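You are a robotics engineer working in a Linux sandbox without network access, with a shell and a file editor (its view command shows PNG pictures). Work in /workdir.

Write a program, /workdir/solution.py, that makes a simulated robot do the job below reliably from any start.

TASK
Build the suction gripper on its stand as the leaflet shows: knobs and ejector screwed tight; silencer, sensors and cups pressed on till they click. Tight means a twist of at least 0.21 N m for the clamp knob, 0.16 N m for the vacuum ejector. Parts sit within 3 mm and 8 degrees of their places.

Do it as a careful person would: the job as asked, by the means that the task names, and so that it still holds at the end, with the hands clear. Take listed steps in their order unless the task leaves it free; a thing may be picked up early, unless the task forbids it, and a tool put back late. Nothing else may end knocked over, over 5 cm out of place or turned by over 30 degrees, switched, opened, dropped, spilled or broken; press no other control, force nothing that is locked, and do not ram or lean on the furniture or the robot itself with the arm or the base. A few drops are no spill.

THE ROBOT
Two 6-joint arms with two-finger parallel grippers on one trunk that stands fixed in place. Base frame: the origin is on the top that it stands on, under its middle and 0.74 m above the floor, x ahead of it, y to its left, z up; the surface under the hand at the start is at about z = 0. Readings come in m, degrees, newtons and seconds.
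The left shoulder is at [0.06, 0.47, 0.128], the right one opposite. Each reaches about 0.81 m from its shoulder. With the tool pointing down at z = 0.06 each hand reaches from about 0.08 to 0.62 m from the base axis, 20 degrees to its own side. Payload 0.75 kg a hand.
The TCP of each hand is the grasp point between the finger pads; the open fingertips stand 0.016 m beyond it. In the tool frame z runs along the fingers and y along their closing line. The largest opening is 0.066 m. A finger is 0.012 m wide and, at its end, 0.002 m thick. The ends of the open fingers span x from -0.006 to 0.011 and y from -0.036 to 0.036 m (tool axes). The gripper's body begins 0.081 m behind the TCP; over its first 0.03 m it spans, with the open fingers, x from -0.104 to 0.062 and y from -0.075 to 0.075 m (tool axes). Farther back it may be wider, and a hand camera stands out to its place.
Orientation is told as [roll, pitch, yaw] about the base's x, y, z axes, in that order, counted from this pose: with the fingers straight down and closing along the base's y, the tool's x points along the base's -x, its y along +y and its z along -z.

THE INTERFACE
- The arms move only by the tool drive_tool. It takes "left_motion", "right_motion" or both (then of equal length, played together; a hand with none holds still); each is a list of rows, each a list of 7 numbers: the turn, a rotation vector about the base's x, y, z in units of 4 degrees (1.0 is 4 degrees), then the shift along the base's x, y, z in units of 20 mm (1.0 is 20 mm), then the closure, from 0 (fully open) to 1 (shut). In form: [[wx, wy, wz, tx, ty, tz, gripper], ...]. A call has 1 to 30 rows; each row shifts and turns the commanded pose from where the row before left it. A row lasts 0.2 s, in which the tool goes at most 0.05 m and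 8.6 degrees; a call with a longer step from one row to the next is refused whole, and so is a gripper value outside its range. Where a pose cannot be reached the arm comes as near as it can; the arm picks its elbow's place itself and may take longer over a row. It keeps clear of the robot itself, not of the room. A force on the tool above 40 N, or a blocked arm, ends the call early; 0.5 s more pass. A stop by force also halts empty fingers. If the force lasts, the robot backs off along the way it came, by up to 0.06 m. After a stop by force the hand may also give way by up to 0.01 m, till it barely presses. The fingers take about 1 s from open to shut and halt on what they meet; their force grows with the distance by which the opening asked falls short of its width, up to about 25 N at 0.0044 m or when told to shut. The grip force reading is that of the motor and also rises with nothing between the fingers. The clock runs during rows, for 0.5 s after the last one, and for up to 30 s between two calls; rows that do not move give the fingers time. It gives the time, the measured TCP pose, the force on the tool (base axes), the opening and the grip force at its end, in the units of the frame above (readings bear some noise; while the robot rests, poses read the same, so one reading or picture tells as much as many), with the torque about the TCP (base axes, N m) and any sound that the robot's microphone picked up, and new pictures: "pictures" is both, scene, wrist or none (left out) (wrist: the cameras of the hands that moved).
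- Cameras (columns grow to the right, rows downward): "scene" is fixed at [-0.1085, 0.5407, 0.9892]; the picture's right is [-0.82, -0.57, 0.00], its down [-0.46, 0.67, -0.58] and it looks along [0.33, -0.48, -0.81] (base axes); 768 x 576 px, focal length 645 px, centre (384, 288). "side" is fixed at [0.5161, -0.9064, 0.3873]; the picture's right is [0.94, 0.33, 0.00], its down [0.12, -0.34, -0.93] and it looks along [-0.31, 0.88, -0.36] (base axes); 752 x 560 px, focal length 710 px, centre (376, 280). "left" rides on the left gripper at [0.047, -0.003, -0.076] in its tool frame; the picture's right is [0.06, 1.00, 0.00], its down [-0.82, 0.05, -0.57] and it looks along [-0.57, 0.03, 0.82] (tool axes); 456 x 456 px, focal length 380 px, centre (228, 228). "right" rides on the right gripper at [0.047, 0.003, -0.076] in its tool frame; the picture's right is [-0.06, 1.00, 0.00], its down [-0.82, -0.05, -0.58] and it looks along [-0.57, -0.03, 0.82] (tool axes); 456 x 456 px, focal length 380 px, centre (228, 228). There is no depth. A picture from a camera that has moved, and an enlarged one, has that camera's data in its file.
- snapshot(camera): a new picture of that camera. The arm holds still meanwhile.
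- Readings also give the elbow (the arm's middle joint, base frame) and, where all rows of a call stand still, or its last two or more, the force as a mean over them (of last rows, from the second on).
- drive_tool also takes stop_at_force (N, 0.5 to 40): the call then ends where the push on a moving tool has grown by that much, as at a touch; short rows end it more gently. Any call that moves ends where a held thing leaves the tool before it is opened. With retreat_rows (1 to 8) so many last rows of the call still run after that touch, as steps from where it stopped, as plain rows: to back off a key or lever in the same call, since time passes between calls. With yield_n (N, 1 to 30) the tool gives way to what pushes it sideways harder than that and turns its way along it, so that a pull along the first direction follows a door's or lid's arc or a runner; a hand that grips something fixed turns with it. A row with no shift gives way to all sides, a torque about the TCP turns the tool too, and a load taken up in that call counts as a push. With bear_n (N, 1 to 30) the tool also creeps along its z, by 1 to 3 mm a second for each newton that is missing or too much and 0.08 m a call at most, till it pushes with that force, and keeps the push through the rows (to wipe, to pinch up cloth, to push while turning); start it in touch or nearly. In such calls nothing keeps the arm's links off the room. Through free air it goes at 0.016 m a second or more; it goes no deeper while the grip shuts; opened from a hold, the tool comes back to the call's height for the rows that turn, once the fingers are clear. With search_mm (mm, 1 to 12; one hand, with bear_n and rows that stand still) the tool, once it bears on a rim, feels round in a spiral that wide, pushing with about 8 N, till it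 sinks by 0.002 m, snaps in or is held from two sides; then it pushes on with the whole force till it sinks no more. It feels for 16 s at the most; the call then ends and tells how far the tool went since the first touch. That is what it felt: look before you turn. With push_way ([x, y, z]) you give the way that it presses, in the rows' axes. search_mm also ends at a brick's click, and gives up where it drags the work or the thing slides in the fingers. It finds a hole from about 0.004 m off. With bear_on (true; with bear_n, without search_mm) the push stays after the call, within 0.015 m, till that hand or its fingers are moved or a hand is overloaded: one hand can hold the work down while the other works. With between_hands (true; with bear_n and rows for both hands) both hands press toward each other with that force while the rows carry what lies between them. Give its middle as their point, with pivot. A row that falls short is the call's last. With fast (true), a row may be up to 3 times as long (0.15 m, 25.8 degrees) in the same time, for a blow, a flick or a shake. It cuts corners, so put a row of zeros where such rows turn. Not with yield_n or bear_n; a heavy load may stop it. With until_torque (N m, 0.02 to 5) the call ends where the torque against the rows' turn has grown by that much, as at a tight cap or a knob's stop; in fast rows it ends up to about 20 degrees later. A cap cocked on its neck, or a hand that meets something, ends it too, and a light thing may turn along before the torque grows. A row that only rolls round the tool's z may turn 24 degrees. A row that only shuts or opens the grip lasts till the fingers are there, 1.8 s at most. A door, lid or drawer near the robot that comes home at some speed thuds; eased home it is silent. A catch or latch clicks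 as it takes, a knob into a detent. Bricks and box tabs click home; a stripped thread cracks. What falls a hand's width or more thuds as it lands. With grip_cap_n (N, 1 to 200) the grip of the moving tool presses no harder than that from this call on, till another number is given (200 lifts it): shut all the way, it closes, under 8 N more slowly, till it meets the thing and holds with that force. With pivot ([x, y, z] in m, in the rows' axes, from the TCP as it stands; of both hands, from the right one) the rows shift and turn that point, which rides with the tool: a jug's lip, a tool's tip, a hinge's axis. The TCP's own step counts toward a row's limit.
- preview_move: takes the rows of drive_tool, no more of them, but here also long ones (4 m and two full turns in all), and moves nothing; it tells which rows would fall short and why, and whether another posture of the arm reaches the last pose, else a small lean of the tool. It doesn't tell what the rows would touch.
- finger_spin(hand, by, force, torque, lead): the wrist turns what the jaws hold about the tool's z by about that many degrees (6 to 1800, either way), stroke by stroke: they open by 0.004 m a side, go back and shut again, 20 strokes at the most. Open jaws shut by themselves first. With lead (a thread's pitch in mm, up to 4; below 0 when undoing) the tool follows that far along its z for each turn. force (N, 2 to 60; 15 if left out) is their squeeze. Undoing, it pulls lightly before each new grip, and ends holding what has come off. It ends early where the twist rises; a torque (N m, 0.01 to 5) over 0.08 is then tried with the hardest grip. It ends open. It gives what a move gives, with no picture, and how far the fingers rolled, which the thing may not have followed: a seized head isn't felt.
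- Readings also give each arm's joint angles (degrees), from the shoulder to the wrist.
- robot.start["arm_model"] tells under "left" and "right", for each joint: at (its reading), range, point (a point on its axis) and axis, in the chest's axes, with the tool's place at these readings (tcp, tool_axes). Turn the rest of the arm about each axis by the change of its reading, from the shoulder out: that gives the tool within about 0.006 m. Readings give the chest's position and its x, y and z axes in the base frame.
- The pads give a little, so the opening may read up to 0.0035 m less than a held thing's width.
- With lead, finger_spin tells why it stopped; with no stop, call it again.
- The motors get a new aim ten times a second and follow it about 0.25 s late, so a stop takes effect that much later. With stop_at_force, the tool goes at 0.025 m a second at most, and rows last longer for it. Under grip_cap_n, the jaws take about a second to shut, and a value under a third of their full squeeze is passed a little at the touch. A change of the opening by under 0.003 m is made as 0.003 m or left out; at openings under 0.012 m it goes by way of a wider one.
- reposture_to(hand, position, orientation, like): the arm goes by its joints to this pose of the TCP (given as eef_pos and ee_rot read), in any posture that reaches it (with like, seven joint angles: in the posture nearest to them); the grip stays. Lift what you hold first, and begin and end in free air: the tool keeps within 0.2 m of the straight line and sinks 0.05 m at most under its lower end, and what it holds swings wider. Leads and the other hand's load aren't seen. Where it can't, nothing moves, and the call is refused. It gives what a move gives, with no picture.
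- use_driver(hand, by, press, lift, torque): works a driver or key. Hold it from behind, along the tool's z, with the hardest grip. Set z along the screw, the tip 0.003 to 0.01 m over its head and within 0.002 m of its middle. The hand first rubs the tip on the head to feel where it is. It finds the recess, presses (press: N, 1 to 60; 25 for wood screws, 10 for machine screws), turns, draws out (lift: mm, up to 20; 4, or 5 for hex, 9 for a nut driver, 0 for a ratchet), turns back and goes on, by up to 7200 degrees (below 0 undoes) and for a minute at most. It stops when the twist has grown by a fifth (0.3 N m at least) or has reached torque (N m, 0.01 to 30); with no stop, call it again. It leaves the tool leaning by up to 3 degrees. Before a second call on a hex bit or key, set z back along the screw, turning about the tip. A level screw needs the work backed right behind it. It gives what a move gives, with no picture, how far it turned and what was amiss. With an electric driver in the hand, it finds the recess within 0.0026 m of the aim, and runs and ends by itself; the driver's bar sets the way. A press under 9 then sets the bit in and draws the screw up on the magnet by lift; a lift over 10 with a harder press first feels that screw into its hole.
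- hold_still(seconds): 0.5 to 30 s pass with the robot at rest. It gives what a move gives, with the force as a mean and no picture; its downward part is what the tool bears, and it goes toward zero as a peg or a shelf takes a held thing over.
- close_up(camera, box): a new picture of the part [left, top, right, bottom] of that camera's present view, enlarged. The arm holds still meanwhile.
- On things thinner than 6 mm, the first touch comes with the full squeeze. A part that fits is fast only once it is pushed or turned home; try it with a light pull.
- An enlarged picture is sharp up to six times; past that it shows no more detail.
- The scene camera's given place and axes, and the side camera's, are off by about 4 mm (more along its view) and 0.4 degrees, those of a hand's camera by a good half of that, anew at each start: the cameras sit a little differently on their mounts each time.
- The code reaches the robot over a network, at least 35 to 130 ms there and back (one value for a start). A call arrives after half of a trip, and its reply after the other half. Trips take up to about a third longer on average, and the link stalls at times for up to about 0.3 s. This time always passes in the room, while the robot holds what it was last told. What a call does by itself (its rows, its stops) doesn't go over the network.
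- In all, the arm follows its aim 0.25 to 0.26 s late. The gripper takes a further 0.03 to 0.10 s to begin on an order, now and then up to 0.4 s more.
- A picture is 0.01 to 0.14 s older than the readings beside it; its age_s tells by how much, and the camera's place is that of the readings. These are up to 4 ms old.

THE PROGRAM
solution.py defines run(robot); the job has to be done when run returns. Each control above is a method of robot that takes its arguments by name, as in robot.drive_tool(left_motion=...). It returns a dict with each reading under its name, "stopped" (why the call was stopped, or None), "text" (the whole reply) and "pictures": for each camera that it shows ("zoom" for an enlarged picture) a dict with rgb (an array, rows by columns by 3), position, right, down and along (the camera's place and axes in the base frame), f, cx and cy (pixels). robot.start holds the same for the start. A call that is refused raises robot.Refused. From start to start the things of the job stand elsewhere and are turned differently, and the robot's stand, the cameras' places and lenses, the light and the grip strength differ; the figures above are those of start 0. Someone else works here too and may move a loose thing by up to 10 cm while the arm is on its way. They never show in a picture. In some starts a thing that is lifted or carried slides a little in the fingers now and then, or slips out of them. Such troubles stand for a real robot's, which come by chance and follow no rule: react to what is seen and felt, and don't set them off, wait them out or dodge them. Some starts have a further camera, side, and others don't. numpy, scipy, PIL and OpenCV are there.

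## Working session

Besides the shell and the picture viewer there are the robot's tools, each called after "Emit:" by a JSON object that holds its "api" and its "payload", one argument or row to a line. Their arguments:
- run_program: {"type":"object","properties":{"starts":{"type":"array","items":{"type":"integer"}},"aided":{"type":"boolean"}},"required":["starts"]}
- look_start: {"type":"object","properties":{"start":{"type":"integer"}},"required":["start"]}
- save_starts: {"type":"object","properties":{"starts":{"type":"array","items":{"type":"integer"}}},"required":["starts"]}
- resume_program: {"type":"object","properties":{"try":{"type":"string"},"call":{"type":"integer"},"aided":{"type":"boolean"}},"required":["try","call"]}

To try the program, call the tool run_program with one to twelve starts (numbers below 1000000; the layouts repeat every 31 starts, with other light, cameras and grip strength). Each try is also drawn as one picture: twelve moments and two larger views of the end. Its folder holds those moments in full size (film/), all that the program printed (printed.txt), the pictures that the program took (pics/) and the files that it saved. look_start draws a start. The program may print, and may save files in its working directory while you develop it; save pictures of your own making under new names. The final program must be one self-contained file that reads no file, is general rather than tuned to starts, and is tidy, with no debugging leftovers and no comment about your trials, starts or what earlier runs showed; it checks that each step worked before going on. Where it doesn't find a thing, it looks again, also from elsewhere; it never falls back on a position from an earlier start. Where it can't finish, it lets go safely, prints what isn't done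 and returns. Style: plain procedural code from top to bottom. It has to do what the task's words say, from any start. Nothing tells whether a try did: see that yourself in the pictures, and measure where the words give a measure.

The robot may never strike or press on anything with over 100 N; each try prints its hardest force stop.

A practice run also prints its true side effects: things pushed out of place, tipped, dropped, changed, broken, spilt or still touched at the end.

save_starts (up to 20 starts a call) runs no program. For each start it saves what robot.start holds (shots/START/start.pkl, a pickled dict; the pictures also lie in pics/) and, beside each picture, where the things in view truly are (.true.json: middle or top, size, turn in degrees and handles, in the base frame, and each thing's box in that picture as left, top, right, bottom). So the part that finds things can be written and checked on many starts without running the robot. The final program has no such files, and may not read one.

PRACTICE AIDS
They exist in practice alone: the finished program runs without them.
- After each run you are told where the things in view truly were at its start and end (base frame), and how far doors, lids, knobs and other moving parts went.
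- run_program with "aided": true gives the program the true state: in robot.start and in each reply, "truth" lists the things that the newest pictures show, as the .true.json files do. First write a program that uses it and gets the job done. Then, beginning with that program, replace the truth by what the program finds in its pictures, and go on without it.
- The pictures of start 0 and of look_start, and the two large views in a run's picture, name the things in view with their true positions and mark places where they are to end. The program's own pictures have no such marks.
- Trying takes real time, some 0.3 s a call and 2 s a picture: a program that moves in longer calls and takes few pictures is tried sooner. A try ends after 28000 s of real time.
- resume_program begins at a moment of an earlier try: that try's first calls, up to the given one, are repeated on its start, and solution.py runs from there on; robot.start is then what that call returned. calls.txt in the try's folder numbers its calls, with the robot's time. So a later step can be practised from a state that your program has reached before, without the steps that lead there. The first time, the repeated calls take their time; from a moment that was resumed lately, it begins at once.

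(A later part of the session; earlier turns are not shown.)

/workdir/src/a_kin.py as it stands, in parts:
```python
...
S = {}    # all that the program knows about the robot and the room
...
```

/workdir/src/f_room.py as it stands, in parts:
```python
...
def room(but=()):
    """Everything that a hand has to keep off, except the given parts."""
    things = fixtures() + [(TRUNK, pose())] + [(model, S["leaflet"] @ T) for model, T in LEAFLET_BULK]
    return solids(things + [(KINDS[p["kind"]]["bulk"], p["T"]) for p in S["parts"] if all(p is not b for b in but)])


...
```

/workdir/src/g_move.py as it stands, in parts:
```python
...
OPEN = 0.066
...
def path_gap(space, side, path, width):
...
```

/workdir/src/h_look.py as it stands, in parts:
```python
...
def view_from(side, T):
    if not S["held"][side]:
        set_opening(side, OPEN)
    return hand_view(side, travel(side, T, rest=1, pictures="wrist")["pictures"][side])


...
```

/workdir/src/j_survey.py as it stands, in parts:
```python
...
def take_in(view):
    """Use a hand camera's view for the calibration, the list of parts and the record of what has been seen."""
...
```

```bash
cd /workdir && cat src/h_look.py src/j_survey.py
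```

```text
# ---------------------------------------------------------------- hand cameras and calibration

def camera_pose(picture):
    u, _, v = np.linalg.svd(np.c_[picture["right"], picture["down"], picture["along"]])
    return pose(picture["position"], u @ v)


def view_of(picture, T):
    tone, grain = tone_of(picture["rgb"])
    return {"T": T, "f": picture["f"], "c": np.array([picture["cx"], picture["cy"]]) - 0.5, "rgb": picture["rgb"],
            "tone": tone, "grain": grain, "free": np.ones(tone.shape[:2], np.uint8), "arms": dict(S["q"])}


def hand_view(side, picture, masked=True):
    """A hand camera's picture with the camera's true pose; the fingers are blanked out."""
    q = read_angles(side, camera_pose(picture) @ inv(S["told_mount"][side]))
    tool = forward(side, q + S["offsets"][side])
    view = view_of(picture, tool @ S["mount"][side])
    view.update(side=side, q=q, tool=tool)
    for s in PAIR if masked else ():
        corners = project(view, apply(tool, finger_corners(opening(side), s)))[0]
        hull = cv2.convexHull(np.clip(corners, -20000, 20000).round().astype(np.int32))
        cv2.fillConvexPoly(view["free"], hull, 0)
        cv2.polylines(view["free"], [hull], True, 0, 3 + int(picture["f"] / 130))
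    return view


def snap(side):
    return hand_view(side, call("snapshot", camera=side)["pictures"][side])


def zoom(view, points, margin=14):
    """An enlarged picture of some points, from where the hand stands."""
    px = project(view, points)[0]
    size = view["free"].shape[0]
    half = np.clip((px.max(0) - px.min(0)).max() / 2 + margin, 55, size / 2)
    u, v = np.clip((px.max(0) + px.min(0)) / 2, half, size - half)
    box = [int(u - half), int(v - half), int(u - half) + int(2 * half), int(v - half) + int(2 * half)]
    return hand_view(view["side"], call("close_up", camera=view["side"], box=box)["pictures"]["zoom"])


def find_fingers(side, picture):
    """Where the camera sits, by the outline of the open fingers."""
    view = view_of(picture, S["mount"][side])
    model = finger_edges(opening(side))
    guess = slide(view, model, pose(), 36)[0][1]
    T, agree, _, _ = fit([view], model, guess, belief([0, 0, 0.016], 4, 0.05), reaches=(6, 5, 4, 3, 2, 1.2, 1.2))
    if agree > 0.75:
        S["finger_marks"].append((side, apply(inv(view["T"]) @ T, [0.004, 0, 0.016])))


def calibrated(x):
    """The stand, the tray, the joint offsets and the camera mounts that a parameter vector stands for."""
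    stand = pose((x[0], x[1], 0), rot_z(x[2]))
    out = {"stand": stand, "tray": stand @ pose((x[3], x[4], 0), rot_z(x[5])), "offsets": {}, "mount": {},
           "base": {}}
    for side, p in zip(SIDES, (x[6:23], x[23:40])):
        told = S["told_mount"][side]
        out["offsets"][side] = p[:6]
        out["mount"][side] = pose(told[:3, 3] + p[6:9], turn(p[9:12]) @ told[:3, :3])
        out["base"][side] = pose(SHOULDER[side] + p[12:15], turn([p[15], p[16], 0]))
    return out


def sighting_misfit(state, sighting):
    side, q, name, seen, root = sighting
    camera = state["base"][side] @ arm_pose(q + state["offsets"][side]) @ state["mount"][side]
    error = inv(seen) @ inv(camera) @ state[name]
    return root @ np.r_[error[:3, 3], cv2.Rodrigues(error[:3, :3])[0][:, 0]]


def calibrate():
    """Solve for the joint offsets, the camera mounts and the fixtures' places from all sightings so far."""
    arm = np.r_[np.array([1.2, 0.4, 0.4, 3, 3, 3]) * DEG, [3 * MM] * 3, [0.25 * DEG] * 3, 4 * MM, 4 * MM, MM,
                [0.3 * DEG] * 2]
    doubt = np.r_[0.2, 0.2, 3 * DEG, 0.01, 0.01, 2 * DEG, arm, arm]
    usual = np.r_[0.3, 0, 0, 0.01, -0.3, np.zeros(35)]
    x = S["x"]
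    for _ in range(3):
        states = [calibrated(x + 1e-6 * e) for e in np.vstack([np.zeros(40), np.eye(40)])]
        H, g = np.diag(doubt ** -2), (usual - x) / doubt ** 2
        terms = [(s[0], lambda state, s=s: sighting_misfit(state, s)) for s in S["sightings"]]
        terms += [(side, lambda state, side=side, mark=mark:
                   (apply(state["mount"][side], mark) - [0.004, 0, 0.016]) / np.array([0.3, 0.3, 0.8]) / MM)
                  for side, mark in S["finger_marks"]]
        for side, misfit in terms:
            r, J = misfit(states[0]), np.zeros((40, 6))
            for k in [*range(6), *(range(6, 23) if side == "left" else range(23, 40))]:
                J[k, :len(r)] = (misfit(states[k + 1]) - r) / 1e-6
            weight = 1 / (1 + r @ r / 40) if len(S["sightings"]) > 4 else 1
            H += weight * J @ J.T
            g -= weight * J[:, :len(r)] @ r
        step = np.linalg.solve(H, g)
        x = x + step
        if abs(step).max() < 2e-4:
            break
    S.update(calibrated(x), x=x)
    update_hands()


def note_sighting(view, name, T, info):
    """Keep a fixture's pose as a camera saw it, with its weight in the fixture's own frame."""
    axes = np.kron(np.eye(2), T[:3, :3])
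    arm = apply(inv(T), view["T"][:3, 3])
    lever = np.eye(6)
    lever[:3, 3:] = np.cross(np.eye(3), arm)
    noise = lever @ np.diag(np.r_[[0.25 * MM] * 3, [0.06 * DEG] * 3] ** 2) @ lever.T
    root = np.linalg.cholesky(np.linalg.inv(6 * axes.T @ np.linalg.inv(info) @ axes + noise)).T
    S["sightings"].append((view["side"], view["q"], name, inv(view["T"]) @ T, root))


def search_fixture(view, model, T, radius, yaws, scales=(0,)):
    """A fixture's pose in a picture whose camera pose is only roughly known."""
    tries = []
    for yaw in yaws:
        for scale in scales:
            guess = shifted(T @ pose(R=rot_z(yaw * DEG)), scale * (T[:3, 3] - view["T"][:3, 3]))
            tries += slide(view, model, guess, radius, keep=2)
    tries.sort(key=lambda t: -t[0])
    fits = [fit([view], model, guess, belief(guess[:3, 3], 20, 6), reaches=(6, 5, 4, 3, 2, 1.2, 1.2))
            for _, guess in tries[:4]]
    return max(fits, key=lambda f: f[1]) if fits else (T, 0, 0, None)


def sight_fixtures(view):
    """Use a view for the calibration, if it shows the stand or the tray."""
    side = view["side"]
    known = sum(s[0] == side for s in S["sightings"])
    found = False
    for name, model in (("stand", STAND), ("tray", TRAY)):
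        if len(seen_edges(view, model, S[name])[0]) < 130 or (name == "tray" and not known):
            continue
        if known >= 3:
            T, agree, count, info = search_fixture(view, model, S[name], 14, (0,))
        else:
            T, agree, count, info = search_fixture(view, model, S[name], 50 if known else 150, (-8, -4, 0, 4, 8),
                                                   (-0.06, 0, 0.06))
        if agree > 0.58 and count > 110:
            note_sighting(view, name, T, info)
            found = True
    if found:
        calibrate()
        view["tool"] = forward(side, view["q"] + S["offsets"][side])
        view["T"] = view["tool"] @ S["mount"][side]
    return found


SWEET = unit(np.array([-0.33, 0, 1.0]))    # the line of sight just clear of the fingertips, in the tool's axes


def look_pose(side, point, distances, yaws, tilts, space):
    """The handiest tool pose that shows a point, or None."""
    here = S["q"][side] + S["offsets"][side]
    options = []
    for rank, far in enumerate(distances):
        for order, tilt in enumerate(tilts):
            for yaw in yaws:
                T = tool_pose((0, 0, 0), yaw, tilt)
                T[:3, 3] = point - T[:3, :3] @ (S["mount"][side][:3, 3] + far * SWEET)
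                q = reach(side, T)
                if q is not None:
                    options.append((rank + 0.7 * order + abs(q - here).max() + 0.3 * abs(q[5]), T, q))
    for _, T, q in sorted(options, key=lambda o: o[0]):
        if path_gap(space, side, [q], OPEN) > 0.015:
            return T
    return None


ALL_ROUND = np.arange(-180, 180, 20) * DEG


def view_from(side, T):
    if not S["held"][side]:
        set_opening(side, OPEN)
    return hand_view(side, travel(side, T, rest=1, pictures="wrist")["pictures"][side])


def look(side, point, distances=(0.17, 0.21, 0.26), yaws=ALL_ROUND, tilts=(0, 0.3, -0.3, 0.6)):
    """Go and take a picture of a point; None if the arm has no pose for that."""
    T = look_pose(side, np.asarray(point, float), distances, yaws, tilts, room([S["held"][side]]))
    return None if T is None else view_from(side, T)


def begin(robot):
    start = robot.start
    S.update(robot=robot, reply=start, parts=[], sightings=[], finger_marks=[], balance={}, lens={}, busy=None,
             q={side: read_angles(side, read_pose(start, side)) for side in SIDES},
             told_mount={side: inv(read_pose(start, side)) @ camera_pose(start["pictures"][side]) for side in SIDES},
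             lead={side: np.zeros(6) for side in SIDES}, closure=dict.fromkeys(SIDES, 0.0), held=dict.fromkeys(SIDES),
             x=np.r_[0.3, 0, 0, 0.01, -0.3, np.zeros(35)], leaflet=pose((0.6, 0, 0)))
    S.update(calibrated(S["x"]))
    update_hands()
    for side in SIDES:
        find_fingers(side, start["pictures"][side])
    calibrate()


def level_search(view, model, centre, radius):
    """The pose of a fixture that stands on the table, from a fixed camera."""
    tries = []
    for yaw in range(-12, 13, 4):
        tries += slide(view, model, pose((*centre, 0), rot_z(yaw * DEG)), radius, keep=2)
    tries.sort(key=lambda t: -t[0])
    fits = []
    for _, T in tries[:5]:
        p = on_level(view, project(view, T[:3, 3])[0], 0)[0]
        fits.append(fit([view], model, pose(p, T[:3, :3]), belief(p, (20, 20, 2), (0.3, 0.3, 6)),
                        reaches=(6, 5, 4, 3, 2, 1.2, 1.2)))
    return max(fits, key=lambda f: f[1]) if fits else (None, 0)


def scene_view():
    picture = call("snapshot", camera="scene")["pictures"]["scene"]
    return view_of(picture, camera_pose(picture))


def find_fixtures():
    view = scene_view()
    T, agree = level_search(view, STAND, (0.29, 0.03), 0.16 * view["f"] / np.linalg.norm(view["T"][:3, 3] - [0.3, 0, 0]))[:2]
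    if agree > 0.5:
        S["x"][:3] = T[0, 3], T[1, 3], rotvec(T)[2]
        S.update(calibrated(S["x"]))
    T, agree = level_search(view, LEAFLET, S["stand"][:2, 3] + [0.2, 0], 80)[:2]
    S["leaflet"] = T if agree > 0.5 else shifted(S["stand"], [0.17, 0, 0])

# ---------------------------------------------------------------- looking round

CELLS = np.array([(x, y, 0.02) for x in np.arange(-0.07, 0.63, 0.025) for y in np.arange(-0.6, 0.63, 0.025)])


def cells_shown(view, usable):
    """Which cells of the bench a camera shows from near enough and steeply enough."""
    way = CELLS - view["T"][:3, 3]
    far = np.linalg.norm(way, axis=1)
    return in_sight(dict(free=usable), project(view, CELLS)[0], 24) & (far < 0.44) & (-way[:, 2] > 0.6 * far)


def take_in(view):
    """Use a hand camera's view for the calibration, the list of parts and the record of what has been seen."""
    sight_fixtures(view)
    if sum(s[0] == view["side"] for s in S["sightings"]) >= 3:
        detect(view)
        shown = cells_shown(view, cv2.erode(view["bench"].astype(np.uint8), np.ones((25, 25), np.uint8)))
        shown[shown] = ~hidden(STAND, apply(inv(S["stand"]), view["T"][:3, 3]), apply(inv(S["stand"]), CELLS[shown]))
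        S["unseen"][shown] = 0


def calibrate_arm(side):
    """Look at the stand from several sides until the arm's true pose is known."""
    toward = np.arctan2(*(S["stand"][:3, 3] - SHOULDER[side])[1::-1])
    out = 1 if side == "left" else -1
    for turned, tilt, far in ((0, 0, 0.28), (60, -0.3, 0.24), (120, 0.2, 0.22), (40, 0.5, 0.2), (-20, 0.5, 0.2),
                              (-70, 0.2, 0.22), (-110, -0.3, 0.24), (-40, -0.3, 0.2)):
        yaws = toward + (turned * out + np.array([0, 15, -15, 30, -30])) * DEG
        view = look(side, apply(S["stand"], [0, 0.03 * out, 0.02]), (far, far + 0.04, far - 0.03), yaws,
                    (tilt, tilt + 0.2, tilt - 0.2))
        if view:
            S["lens"][side] = {"f": view["f"], "c": view["c"], "free": cv2.erode(view["free"], np.ones((31, 31), np.uint8))}
            find_fingers(side, dict(view, cx=view["c"][0] + 0.5, cy=view["c"][1] + 0.5))
            take_in(view)
    if sum(s[0] == side for s in S["sightings"]) < 3:
        raise RuntimeError("the %s hand's camera does not find the stand" % side)


def vantage_points(side, far):
    """Tool poses that look down on the bench, each with its joint angles and the cells that it shows."""
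    out = []
    for x in np.arange(0.02, 0.6, 0.11):
        for y in np.arange(-0.55, 0.6, 0.11):
            for yaw in np.arange(0, 360, 45) * DEG:
                for tilt in (-0.5, -0.2):
                    T = tool_pose((0, 0, 0), yaw, tilt)
                    camera = T @ S["mount"][side]
                    T[:3, 3] = np.array([x, y, 0]) - far * camera[:3, 2] - camera[:3, 3]
                    q = reach(side, T, 8 * DEG)
                    if q is not None:
                        lens = dict(S["lens"][side], T=T @ S["mount"][side])
                        out.append((side, T, q, cells_shown(lens, lens["free"])))
    return out


def reset_unseen(weights=1.0):
    space = solids([(TRUNK, pose())] + [(model, S["leaflet"] @ T) for model, T in LEAFLET_BULK])
    S["unseen"] = weights * np.array([distance(space, cell[None]) > 0.008 for cell in CELLS], float)


def search(sides, done, far=0.34):
    """Look over the cells not yet seen, the most telling view first, until done() or nothing is left."""
    points = [point for side in sides for point in vantage_points(side, far)]
    while points and not done():
        gains = [S["unseen"] @ shown / (1 + abs(q - S["q"][side]).max() + 2 * (side != S["busy"]))
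                 for side, _, q, shown in points]
        side, T, q, shown = points.pop(int(np.argmax(gains)))
        if max(gains) < 0.8:
            return
        if path_gap(room(), side, [q], OPEN) > 0.02:
            take_in(view_from(side, T))


def all_found():
    return all(sum(p["kind"] == kind and p["merit"] > 0.55 for p in S["parts"]) >= K["count"]
               for kind, K in KINDS.items())


def first_look():
    """Find the fixtures, calibrate both arms on the stand and list the parts."""
    for side in SIDES:
        park(side)
    find_fixtures()
    reset_unseen()
    whole = S["unseen"].copy()
    for side, half in (("right", CELLS[:, 1] < 0), ("left", CELLS[:, 1] >= 0)):
        S["unseen"] = whole * half
        calibrate_arm(side)
        search([side], all_found)
```

```bash
cd /workdir && cat src/i_find.py dev/exp4.py dev/hook.py dev/build.sh dev/runlog.py dev/det1.py dev/fake.py
```

```text
# ---------------------------------------------------------------- finding the parts

TABLE_TONE = np.array([0.53, 0.51, 0.44], np.float32)
BENCH_LOW, BENCH_HIGH = np.array([-0.12, -0.64]), np.array([0.66, 0.66])


def cover(view, things, colours=None, grow=0.0):
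    """The pixels that some placed shapes fill, or their pieces of certain colours."""
    mask = np.zeros(view["free"].shape, np.uint8)
    for model, T in things:
        px, depth = project(view, apply(T, model["hulls"].reshape(-1, 3)))
        for corners, far, paint in zip(px.reshape(-1, 32, 2), depth.reshape(-1, 32), model["colour"]):
            if far.max() > 0.03 and (colours is None or paint in colours):
                hull = cv2.convexHull(np.clip(corners, -20000, 20000).round().astype(np.int32))
                cv2.fillConvexPoly(mask, hull, 1)
                cv2.polylines(mask, [hull], True, 1, 1 + 2 * int(min(grow * view["f"] / far.mean(), 50)))
    return mask > 0


def arm_shapes(view):
    """Rough shapes of the arms, without the forearm and hand that carry the camera."""
    things = []
    for side, q in view["arms"].items():
        elbow, wrist = apply(S["base"][side], arm_points(q + S["offsets"][side]))
        links = [(SHOULDER[side], elbow, 55), (elbow, wrist, 50), (wrist, forward(side, q)[:3, 3], 110)]
        for a, b, radius in links[:1] if side == view.get("side") else links:
            R = turn(unit(np.cross(EZ, b - a)) * angle(EZ, b - a))
            things.append((shape(rod("robot", -30, np.linalg.norm(b - a) / MM + 30, radius)), pose(a, R)))
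    return things


def survey_maps(view):
    """Add to a view where it shows the bench, how far that is, and which pixels have which part's colour."""
    if "paints" in view:
        return
    h, w = view["free"].shape
    v, u = np.mgrid[1.5:h:4, 1.5:w:4]
    ground = on_level(view, np.c_[u.ravel(), v.ravel()], 0.01)
    on_bench = ((ground[:, :2] > BENCH_LOW) & (ground[:, :2] < BENCH_HIGH)).all(1).reshape(u.shape)
    view["far"] = cv2.resize(np.minimum(project(view, ground)[1], 2).reshape(u.shape).astype(np.float32), (w, h))
    view["bench"] = (cv2.resize(on_bench.astype(np.uint8), (w, h)) > 0) & (view["free"] > 0) & ~cover(
        view, [(TRUNK, pose()), (LEAFLET_BULK[0][0], S["leaflet"] @ LEAFLET_BULK[0][1])] + arm_shapes(view), grow=0.004)
    rgb = cv2.GaussianBlur(view["rgb"].astype(np.float32) / 255, (0, 0), 0.8)
    bare = (view["bench"] & ~cover(view, fixtures(), grow=0.02))[::4, ::4]
    camera = view.get("side", "scene")
    if bare.mean() > 0.2 and view["far"][::4, ::4][bare].mean() * w / view["f"] > 0.2:
        S["balance"][camera] = TABLE_TONE / np.median(rgb[::4, ::4][bare], axis=0)
    rgb *= S["balance"].get(camera, np.ones(3, np.float32))
    hue, sat, val = cv2.split(cv2.cvtColor(rgb, cv2.COLOR_RGB2HSV))
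    view["paints"] = {
        "green": (hue > 110) & (hue < 175) & (sat > 0.35) & (val > 0.08),
        "blue": (hue > 195) & (hue < 230) & (sat > 0.42) & (val > 0.15),
        "red": ((hue < 14) | (hue > 345)) & (sat > 0.45) & (val > 0.12),
        "orange": (hue >= 14) & (hue < 34) & (sat > 0.62) & (val > 0.2),
        "yellow": (hue > 39) & (hue < 64) & (sat > 0.55) & (val > 0.12),
        "white": (rgb.min(2) > 0.56) & (sat < 0.3),
        "black": (val < 0.36) & ((sat < 0.3) | (val < 0.12))}


def placed_shape(part):
    return KINDS[part["kind"]]["bulk"], part["T"]


def in_the_way(views, model, T, but=()):
    """The shapes that may hide some of a placed shape."""
    things = fixtures() + [placed_shape(p) for p in S["parts"] if all(p is not b for b in but)]
    centres = np.array([apply(place, other["middle"]) for other, place in things])
    room_for = np.array([other["radius"] for other, _ in things]) + model["radius"]
    near = np.zeros(len(things), bool)
    for view in views:
        eye, way = view["T"][:3, 3], apply(T, model["middle"]) - view["T"][:3, 3]
        along = np.clip((centres - eye) @ way / (way @ way), 0, 1)
        near |= np.linalg.norm(centres - eye - along[:, None] * way, axis=1) < room_for
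    return [thing for thing, close in zip(things, near) if close]


def showing(view, kind, T, others):
    """What share of a part a view should show, and what share of that has the part's colour."""
    P = KINDS[kind]["spots"]
    P = apply(T, P[~hidden(KINDS[kind]["bulk"], apply(inv(T), view["T"][:3, 3]), P)])
    px = project(view, P)[0]
    seen = in_sight(view, px)
    u, v = px[seen].round().astype(int).T
    seen[seen] = view["bench"][v, u]
    for other, place in others:
        back = inv(place)
        seen[seen] = ~hidden(other, apply(back, view["T"][:3, 3]), apply(back, P[seen]))
    if not seen.any():
        return 0.0, 0.0
    u, v = px[seen].round().astype(int).T
    return seen.mean(), view["paints"][KINDS[kind]["colour"]][v, u].mean()


def lying_belief(kind, T, shift=5.0, lean=1.0):
    """How a part that lies on something may differ from a pose: it can shift and turn, but hardly rise."""
    return belief(apply(T, KINDS[kind]["model"]["middle"]), (shift, shift, 0.8 * lean), (lean, lean, 12))


def guesses(view, kind, px, blob):
    """Poses at which a part could give a patch of its colour."""
    K = KINDS[kind]
    if K["spins"]:
        v, u = np.nonzero(blob)
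        flat = on_level(view, np.c_[u, v][::3], 0.016)
        way = np.linalg.svd(flat - flat.mean(0), full_matrices=False)[2][0]
        along = (flat - flat.mean(0)) @ way
        half = abs(K["skin"]).max()
        shifts = {round(s / 0.01) * 0.01 for s in (along.min() + half, along.max() - half)}
        return [resting(kind, flat.mean(0) + s * way, np.arctan2(way[1], way[0]) + K["spins"][0] + d * DEG, 0)
                for s in shifts for d in (-4, 0, 4)]
    out = []
    for tilt in K["rests"]:
        level = abs(np.sin(tilt)) < 0.1
        for yaw in np.arange(0, 60, 15 if kind == "knob" else 60) if level else np.arange(0, 360, 20):
            T = resting(kind, on_level(view, px, 0.02)[0], yaw * DEG, tilt)
            for _ in range(2):
                spot = apply(T, K["spots"].mean(0))
                T = resting(kind, apply(T, K["model"]["middle"]) + on_level(view, px, spot[2])[0] - spot, yaw * DEG, tilt)
            out.append(T)
    return out


def judge(view, kind, T, others, lean=1.0):
    """Fit a part to a view. Gives a part, with a merit (0 to 1) for how well the picture bears it out."""
    model = KINDS[kind]["model"]
    T, agree, count, _ = fit([view], model, T, lying_belief(kind, T, lean=lean), others)
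    share, colour = showing(view, kind, T, others)
    merit = agree * min(1.0, 1.6 * colour) * min(1.0, 1.5 * share) * min(1.0, count / 20)
    return {"kind": kind, "T": T, "merit": merit, "evidence": (agree - 0.3) * count * min(1.0, 1.6 * colour),
            "grain": np.linalg.norm(T[:3, 3] - view["T"][:3, 3]) / view["f"] / max(share, 0.1), "seated": False}


def identify(view, kind, poses, but=()):
    """The best fit from among some guesses."""
    model = KINDS[kind]["model"]
    others = in_the_way([view], model, poses[0], but)
    slid = []
    for guess in poses:
        radius = 0.006 * view["f"] / np.linalg.norm(guess[:3, 3] - view["T"][:3, 3])
        for score, T in slide(view, model, guess, radius):
            centre = apply(T, model["middle"])
            level = on_level(view, project(view, centre)[0], apply(guess, model["middle"])[2])[0]
            slid.append((score, round(tilt_of(T), 1), shifted(T, level - centre)))
    slid.sort(key=lambda s: -s[0])
    firsts = {tilt: k for k, (_, tilt, _) in reversed(list(enumerate(slid)))}
    chosen = [T for k, (score, _, T) in enumerate(slid) if k < 3 or (k in firsts.values() and score > 0.6 * slid[0][0])]
    return max((judge(view, kind, T, others) for T in chosen), key=lambda p: p["evidence"], default=None)


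def loose(kind=None):
    return [p for p in S["parts"] if not p["seated"] and kind in (None, p["kind"])
            and all(p is not held for held in S["held"].values())]


def forget(part):
    S["parts"] = [p for p in S["parts"] if p is not part]


def overlap(a, b):
    space = solids([placed_shape(a)])
    return distance(space, np.vstack([apply(b["T"], KINDS[b["kind"]]["skin"]), middle(b)])) < -0.004


def review(view):
    """Improve the loose parts' poses by a closer view, and forget those that are no longer there."""
    for part in loose():
        kind, far = part["kind"], np.linalg.norm(middle(part) - view["T"][:3, 3])
        others = in_the_way([view], KINDS[kind]["model"], part["T"], [part])
        share, colour = showing(view, kind, part["T"], others)
        if share < 0.6 or far / view["f"] > 0.0013:
            continue
        if colour < 0.2 and part["merit"] < 0.5 or colour < 0.05:
            forget(part)
        elif far / view["f"] / share < 0.8 * part["grain"] or colour < 0.5:
            again = identify(view, kind, [part["T"]], [part])
            if again and again["merit"] > max(0.45, 0.8 * part["merit"]):
                part.update(again)
            elif far / view["f"] / share < 1.3 * part["grain"]:
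                forget(part)


def detect(view):
    """Bring the list of parts up to date with a view."""
    survey_maps(view)
    review(view)
    for kind in ("cross arm", "cup", "ejector", "sensor", "spring", "spine", "silencer", "knob"):
        K = KINDS[kind]
        known = cover(view, [placed_shape(p) for p in S["parts"]], grow=0.003)
        known |= cover(view, fixtures(), (K["colour"], "steel"), 0.003)
        mask = (view["paints"][K["colour"]] & view["bench"] & ~known & (view["far"] < 0.0014 * view["f"]))
        mask = cv2.morphologyEx(mask.astype(np.uint8), cv2.MORPH_CLOSE, np.ones((3, 3), np.uint8))
        for _ in range(K["count"] + 3):
            if sum(p["kind"] == kind and p["merit"] > 0.6 for p in S["parts"]) >= K["count"]:
                break
            thick = cv2.distanceTransform(mask, cv2.DIST_L2, 3) * view["far"] / view["f"]
            v, u = np.unravel_index(thick.argmax(), thick.shape)
            if thick[v, u] < 0.2 * K["width"]:
                break
            labels = cv2.connectedComponents(mask)[1]
            blob = np.zeros_like(mask)
            cv2.circle(blob, (int(u), int(v)), int(K["model"]["radius"] * 1.2 * view["f"] / view["far"][v, u]), 1, -1)
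            blob = (labels == labels[v, u]) & ((blob > 0) | bool(K["spins"]))
            part = identify(view, kind, guesses(view, kind, np.mean(np.nonzero(blob), axis=1)[::-1], blob))
            mask[blob] = 0
            if part and part["merit"] > 0.4:
                rivals = [p for p in S["parts"] if overlap(p, part) or overlap(part, p)]
                if all(any(p is q for q in loose()) and p["merit"] < part["merit"] for p in rivals):
                    for rival in rivals:
                        forget(rival)
                    S["parts"].append(part)
                    mask[cover(view, [placed_shape(part)], grow=0.003)] = 0
def run(robot):
    begin(robot)
    globals()['all_found']=lambda:False
    first_look()
    note(len(S['sightings']),'chi',np.array([np.linalg.norm(sighting_misfit(S,s)) for s in S['sightings']]).max(),'unseen',S['unseen'].sum(),'cpu',time.process_time())
    for p in S['parts']: note(p['kind'],middle(p)*1000,tilt_of(p['T'])/DEG,p['merit'])
    checkpoint()

# ---- development hooks (not part of the final program)
import pickle as _pk, os as _os, traceback as _tb
_LOG=open('log.pkl','wb'); _TXT=open('notes.txt','w'); _N=[0]; _call=call
def note(*a):
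    print('%4d %6.1f'%(_N[0],S['reply']['clock']),*[np.round(x,2).tolist() if isinstance(x,np.ndarray) else round(float(x),3) if isinstance(x,(float,np.floating)) else x for x in a],file=_TXT,flush=True)
def _state(): return {k:v for k,v in S.items() if k not in('robot','reply','views')}
def call(name,**k):
    r=_call(name,**k); _N[0]+=1
    if 'truth' in r and r['truth']: S['truth']=r['truth']
    _pk.dump(('call',_N[0],name,k,{a:b for a,b in r.items() if a!='pictures'},{s:S['at'][s] for s in SIDES},{s:S['lead'][s].copy() for s in SIDES}),_LOG); _LOG.flush()
    if r.get('stopped'): note('STOPPED',name,r['stopped'])
    for key in r:
        if 'sound' in key or 'heard' in key: note('SOUND',name,key,r[key])
    return r
_hv=hand_view
def hand_view(side,picture,masked=True):
    v=_hv(side,picture,masked); v['n']=_N[0]
    _pk.dump(('view',_N[0],{k:v[k] for k in('T','f','c','side','q','tool','arms')},opening(side),np.array(picture['position']),[{a:b for a,b in p.items()} for p in S['parts']],{k:S[k] for k in('stand','tray','leaflet')}),_LOG); _LOG.flush()
    return v
_follow=follow
def follow(side,path,rest=0,**o):
    r=_follow(side,path,rest,**o)
    _pk.dump(('follow',_N[0],side,np.array(path),S['q'][side]+S['offsets'][side],bool(S['held'][side])),_LOG)
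    return r
def checkpoint(): _pk.dump((_state(),_N[0]),open('cp_%d.pkl'%_N[0],'wb')); note('checkpoint')
def restore(robot,path):
    st,n=_pk.load(open(path,'rb')); S.update(st); S['robot']=robot; S['reply']=robot.start; _N[0]=n
#!/bin/bash
cd /workdir; cat src/[a-y]_*.py dev/hook.py "$@" > solution.py; python3 -m py_compile solution.py && date
from util import *
for _f in sorted(glob.glob('/workdir/src/[a-y]_*.py')): exec(open(_f).read())
def entries(run):
    out=[]
    with open(run+'/log.pkl','rb') as f:
        while True:
            try: out.append(pickle.load(f))
            except Exception: break
    return out
def pic_index(run):
    out=[]
    for j in sorted(glob.glob(run+'/pics/*.json')):
        if j.endswith('.true.json'): continue
        p=json.load(open(j)); out.append((j[:-5]+'.png',np.array(p['position']),p['f'],p['cx'],p['cy']))
    return out
def run_views(run,cp=None):
    """views of a run, lazily loaded; with cp: camera poses from that checkpoint's calibration"""
    idx=pic_index(run); out=[]; used=set()
    st=pickle.load(open(cp,'rb'))[0] if cp else None
    for e in entries(run):
        if e[0]!='view': continue
        _,n,v,op,pos,parts,fx=e
        c=[i for i in idx if abs(i[2]-v['f'])<.01 and abs(i[3]-.5-v['c'][0])<.01 and abs(i[4]-.5-v['c'][1])<.01 and np.linalg.norm(i[1]-pos)<2e-4 and i[0] not in used]
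        if not c: continue
        used.add(c[0][0]); v=dict(v,n=n,file=c[0][0],opening=op,parts=parts,fx=fx)
        if st: v['tool']=forward(v['side'],v['q']+st['offsets'][v['side']]); v['T']=v['tool']@st['mount'][v['side']]
        out.append(v)
    return out
def full(v):
    rgb=cv2.imread(v['file'])[:,:,::-1].copy(); tone,grain=tone_of(rgb)
    w=dict(v,rgb=rgb,tone=tone,grain=grain,free=np.ones(tone.shape[:2],np.uint8))
    for s in PAIR:
        corners=project(w,apply(v['tool'],finger_corners(v['opening'],s)))[0]
        hull=cv2.convexHull(np.clip(corners,-20000,20000).round().astype(np.int32))
        cv2.fillConvexPoly(w['free'],hull,0); cv2.polylines(w['free'],[hull],True,0,3+int(v['f']/130))
    return w
def draw(view,items,scale=2,others=()):
    im=cv2.resize(view['rgb'][:,:,::-1],None,fx=scale,fy=scale,interpolation=cv2.INTER_CUBIC)
    for m,T,col in items:
        P,_=seen_edges(view,m,T,others,gap=4)
        if len(P):
            for u in (project(view,apply(T,P))[0]+.5)*scale-.5: cv2.circle(im,(int(round(u[0])),int(round(u[1]))),1 if scale>.9 else 0,col,-1)
    return im
from runlog import *
NAMES={'tool spine':'spine','cross arm':'cross arm','clamp knob':'knob','vacuum ejector':'ejector','exhaust silencer':'silencer','pan sensor':'sensor','stem spring':'spring','suction cup':'cup'}
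def truth_of(start): return json.load(open('shots/%d/pics/000_scene.true.json'%(start%31)))['things']
def compare(parts,things,verbose=True):
    left=list(things); out=[]
    for p in sorted(parts,key=lambda p:p['kind']):
        c=middle(p); m=[t for t in left if NAMES[t['name']]==p['kind'] and np.linalg.norm(np.array(t['centre'])-c)<.02]
        if m:
            t=min(m,key=lambda t:np.linalg.norm(np.array(t['centre'])-c)); left.remove(t)
            ax=p['T'][:3,2]; dy=wrap(np.arctan2(ax[1],ax[0])-(t['yaw']+180)*DEG)/DEG if t['tilt']==90 else 0
            bad=abs(tilt_of(p['T'])/DEG-t['tilt'])>10 or np.linalg.norm(c-t['centre'])>.008
            if bad or verbose: out.append('%s%s %s t%d/%d dy%d m%.2f'%('BAD ' if bad else '',p['kind'],np.round((c-t['centre'])*1000).astype(int),tilt_of(p['T'])/DEG,t['tilt'],dy,p['merit']))
        else: out.append('EXTRA %s %s t%d m%.2f'%(p['kind'],np.round(c*1000).astype(int),tilt_of(p['T'])/DEG,p['merit']))
    return out+['MISSING %s %s t%d'%(t['name'],t['centre'],t['tilt']) for t in left]
if __name__=='__main__':
  for run,cp,start in(('runs/006_start1','cp_70.pkl',1),('runs/006_start7','cp_71.pkl',7)):
    st=pickle.load(open(run+'/'+cp,'rb'))[0]; S.clear(); S.update(st); S['balance']={}; S['x']=np.r_[S['x'][:18],np.zeros(5),S['x'][18:],np.zeros(5)]
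    S.update(calibrated(S['x'])); S['sightings']=[s for s,l in pickle.load(open('tmp/sight.pkl','rb'))[start==1][1]]; calibrate()
    t0=time.time(); n=0
    for v in run_views(run):
        if v['f']>400: continue
        v['tool']=forward(v['side'],v['q']+S['offsets'][v['side']]); v['T']=v['tool']@S['mount'][v['side']]; v['arms']={**S['q'],v['side']:v['q']}
        w=full(v); before=list(S['parts']); detect(w); n+=1
        new=[p for p in S['parts'] if all(p is not b for b in before)]; gone=[p for p in before if all(p is not b for b in S['parts'])]
        if new or gone: print(v['n'],'+',[(p['kind'],round(float(p['merit']),2),int(tilt_of(p['T'])/DEG)) for p in new],'-',[p['kind'] for p in gone])
    print((time.time()-t0)/n,'s/view'); print('\n'.join(compare(S['parts'],truth_of(start))))
# crude kinematic stand-in for the robot: catches programming errors before a real try
import sys,os,pickle,json,glob,numpy as np
st=int(sys.argv[1]); start=pickle.load(open(f'/workdir/shots/{st}/start.pkl','rb'))
start['truth']=[t for f in glob.glob(f'/workdir/shots/{st}/pics/*.true.json') for t in json.load(open(f))['things']]
os.chdir('/workdir/tmp'); G={}; exec(open('/workdir/solution.py').read(),G)
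class R:
    Refused=KeyError
    def __init__(s): s.start=start; s.T={k:G['read_pose'](start,k) for k in G['SIDES']}; s.M={k:G['inv'](s.T[k])@G['camera_pose'](start['pictures'][k]) for k in s.T}; s.t=0; s.w=dict(left=.066,right=.066)
    def pic(s,c):
        p=dict(start['pictures'][c])
        if c in s.T: T=s.T[c]@s.M[c]; p.update(position=T[:3,3],right=T[:3,0],down=T[:3,1],along=T[:3,2])
        return p
    def rep(s,pics):
        r=dict(start); r['pictures']=pics; r['clock']=s.t
        for k,T in s.T.items(): r[k+'_eef_pos']=list(T[:3,3]); r[k+'_ee_rot']=list(G['Rotation'].from_matrix(T[:3,:3]@G['DOWN']).as_euler('xyz',degrees=True)); r[k+'_grip_width']=s.w[k]
        return r
    def drive_tool(s,pictures=None,**k):
        pics={}
        for side in s.T:
            for w in k.get(side+'_motion',[]):
                assert np.linalg.norm(w[:3])*4<8.6 and np.linalg.norm(w[3:6])*.02<.05 and len(k[side+'_motion'])<=30
                s.T[side]=G['pose'](s.T[side][:3,3]+np.array(w[3:6])*.02,G['turn'](np.array(w[:3])*4*np.pi/180)@s.T[side][:3,:3]); s.t+=.2; s.w[side]=.066*(1-w[6])
                if pictures: pics[side]=s.pic(side)
        s.t+=.6; return s.rep(pics)
    def snapshot(s,camera): return dict(pictures={camera:s.pic(camera)},stopped=None)
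    def close_up(s,camera,box): return dict(pictures={'zoom':s.pic(camera)},stopped=None)
G['run'](R()); print(open('notes.txt').read()[-1500:])
```

```bash
cd /workdir && python3 - <<'E'
import re
s=open('src/j_survey.py').read()
s=s.replace('''        if path_gap(room(), side, [q], OPEN) > 0.02:
            take_in(view_from(side, T))
''','''        if path_gap(room(), side, [q], OPEN) > 0.02:
            S["unseen"][shown] *= 0.25
            take_in(view_from(side, T))
''')
open('src/j_survey.py','w').write(s)
E
dev/build.sh dev/exp4.py; cat tmp/table.txt | head -40; ls runs
```

```text
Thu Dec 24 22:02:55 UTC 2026
0 16 ['scene', 'right', 'left', 'side'] [-0.1085  0.5407  0.9892] [0.3488, 0.0483, 0.2304] [0.3631, -0.3375, 0.2625]
     clamp knob 0.374 0.234 0.010 t0 | 0.105 0.101 0.010 t0
     cross arm 0.438 0.339 0.025 t0 | 0.234 0.439 0.025 t0
     pan sensor 0.065 -0.161 0.008 t90 | 0.143 -0.024 0.008 t90
     stem spring 0.388 0.004 0.013 t0 | 0.369 -0.130 0.008 t90 | 0.266 -0.211 0.027 t0 | 0.418 -0.190 0.013 t0
     suction cup 0.436 -0.275 0.012 t0 | 0.385 -0.440 0.012 t0 | 0.126 -0.357 0.012 t0 | 0.285 -0.145 0.013 t59
     tool spine 0.195 0.279 0.023 t0
     vacuum ejector 0.232 -0.436 0.014 t90
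1 16 ['scene', 'right', 'left', 'side'] [-0.3617  0.6822  0.7447] [0.3961, 0.4696, 0.2642] [0.2696, -0.3553, 0.2702]
     clamp knob 0.250 0.128 0.010 t0 | 0.296 0.254 0.010 t0
     cross arm 0.395 0.141 0.025 t0 | 0.232 0.324 0.025 t0
     pan sensor 0.312 -0.203 0.008 t90 | 0.535 -0.447 0.008 t90
     stem spring 0.267 -0.187 0.013 t0 | 0.377 -0.208 0.013 t0 | 0.316 -0.309 0.027 t0 | 0.319 -0.489 0.013 t0
     suction cup 0.270 -0.082 0.024 t0 | 0.360 -0.080 0.024 t0 | 0.446 -0.395 0.012 t0 | 0.509 -0.310 0.012 t0
     tool spine 0.089 0.173 0.023 t0
     vacuum ejector 0.178 -0.320 0.014 t90
2 16 ['scene', 'right', 'left', 'side'] [-0.2445  0.4469  0.9074] [0.3387, 0.0977, 0.2308] [0.3217, -0.1447, 0.2648]
     clamp knob 0.359 0.174 0.010 t0 | 0.332 0.318 0.010 t0
     cross arm 0.068 0.257 0.025 t0 | 0.234 0.198 0.025 t0
     pan sensor 0.353 -0.123 0.008 t90 | 0.382 -0.040 0.008 t90
     stem spring 0.389 -0.282 0.013 t0 | 0.191 -0.465 0.013 t0 | 0.295 -0.143 0.008 t90 | 0.175 -0.129 0.013 t0
     suction cup 0.257 0.059 0.024 t0 | 0.457 -0.316 0.012 t0 | 0.301 -0.464 0.012 t0 | 0.296 -0.235 0.026 t0
     tool spine 0.403 0.414 0.023 t0
     vacuum ejector 0.148 -0.008 0.014 t90
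3 16 ['scene', 'right', 'left', 'side'] [-0.1136  0.4695  0.9738] [0.3405, 0.0906, 0.231] [0.3468, -0.2321, 0.2329]
     clamp knob 0.457 0.169 0.010 t0 | 0.484 0.258 0.010 t0
     cross arm 0.179 0.358 0.025 t0 | 0.371 0.289 0.025 t0
     pan sensor 0.159 -0.029 0.008 t90 | 0.439 -0.219 0.008 t90
     stem spring 0.346 0.098 0.025 t0 | 0.317 -0.006 0.025 t0 | 0.433 -0.366 0.013 t0 | 0.216 -0.168 0.013 t0
     suction cup 0.192 -0.238 0.012 t0 | 0.382 -0.426 0.012 t180 | 0.162 -0.165 0.012 t0 | 0.224 -0.355 0.012 t0
     tool spine 0.099 0.212 0.023 t0
     vacuum ejector 0.472 0.108 0.014 t90
4 16 ['scene', 'right', 'left', 'side'] [ 0.6257 -0.5043  0.7994] [0.2779, 0.0753, 0.2716] [0.3047, -0.1778, 0.258]
     clamp knob 0.459 0.287 0.010 t0 | 0.344 0.530 0.010 t0
     cross arm 0.356 0.445 0.025 t0 | 0.306 0.289 0.025 t0
     pan sensor 0.391 -0.052 0.008 t90 | 0.454 -0.107 0.008 t90
     stem spring 0.430 -0.295 0.013 t0 | 0.450 -0.220 0.013 t0 | 0.393 0.080 0.013 t0 | 0.390 -0.233 0.013 t0
     suction cup 0.287 -0.232 0.026 t0 | 0.157 -0.342 0.012 t0 | 0.260 0.064 0.024 t3 | 0.251 -0.008 0.024 t0
     tool spine 0.141 0.166 0.023 t0
     vacuum ejector 0.432 0.164 0.014 t90
003_start1
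004_start1
004_start2
004_start3
004_start4
004_start5
004_start6
005_start0
005_start1
005_start8
006_start1
006_start7
```

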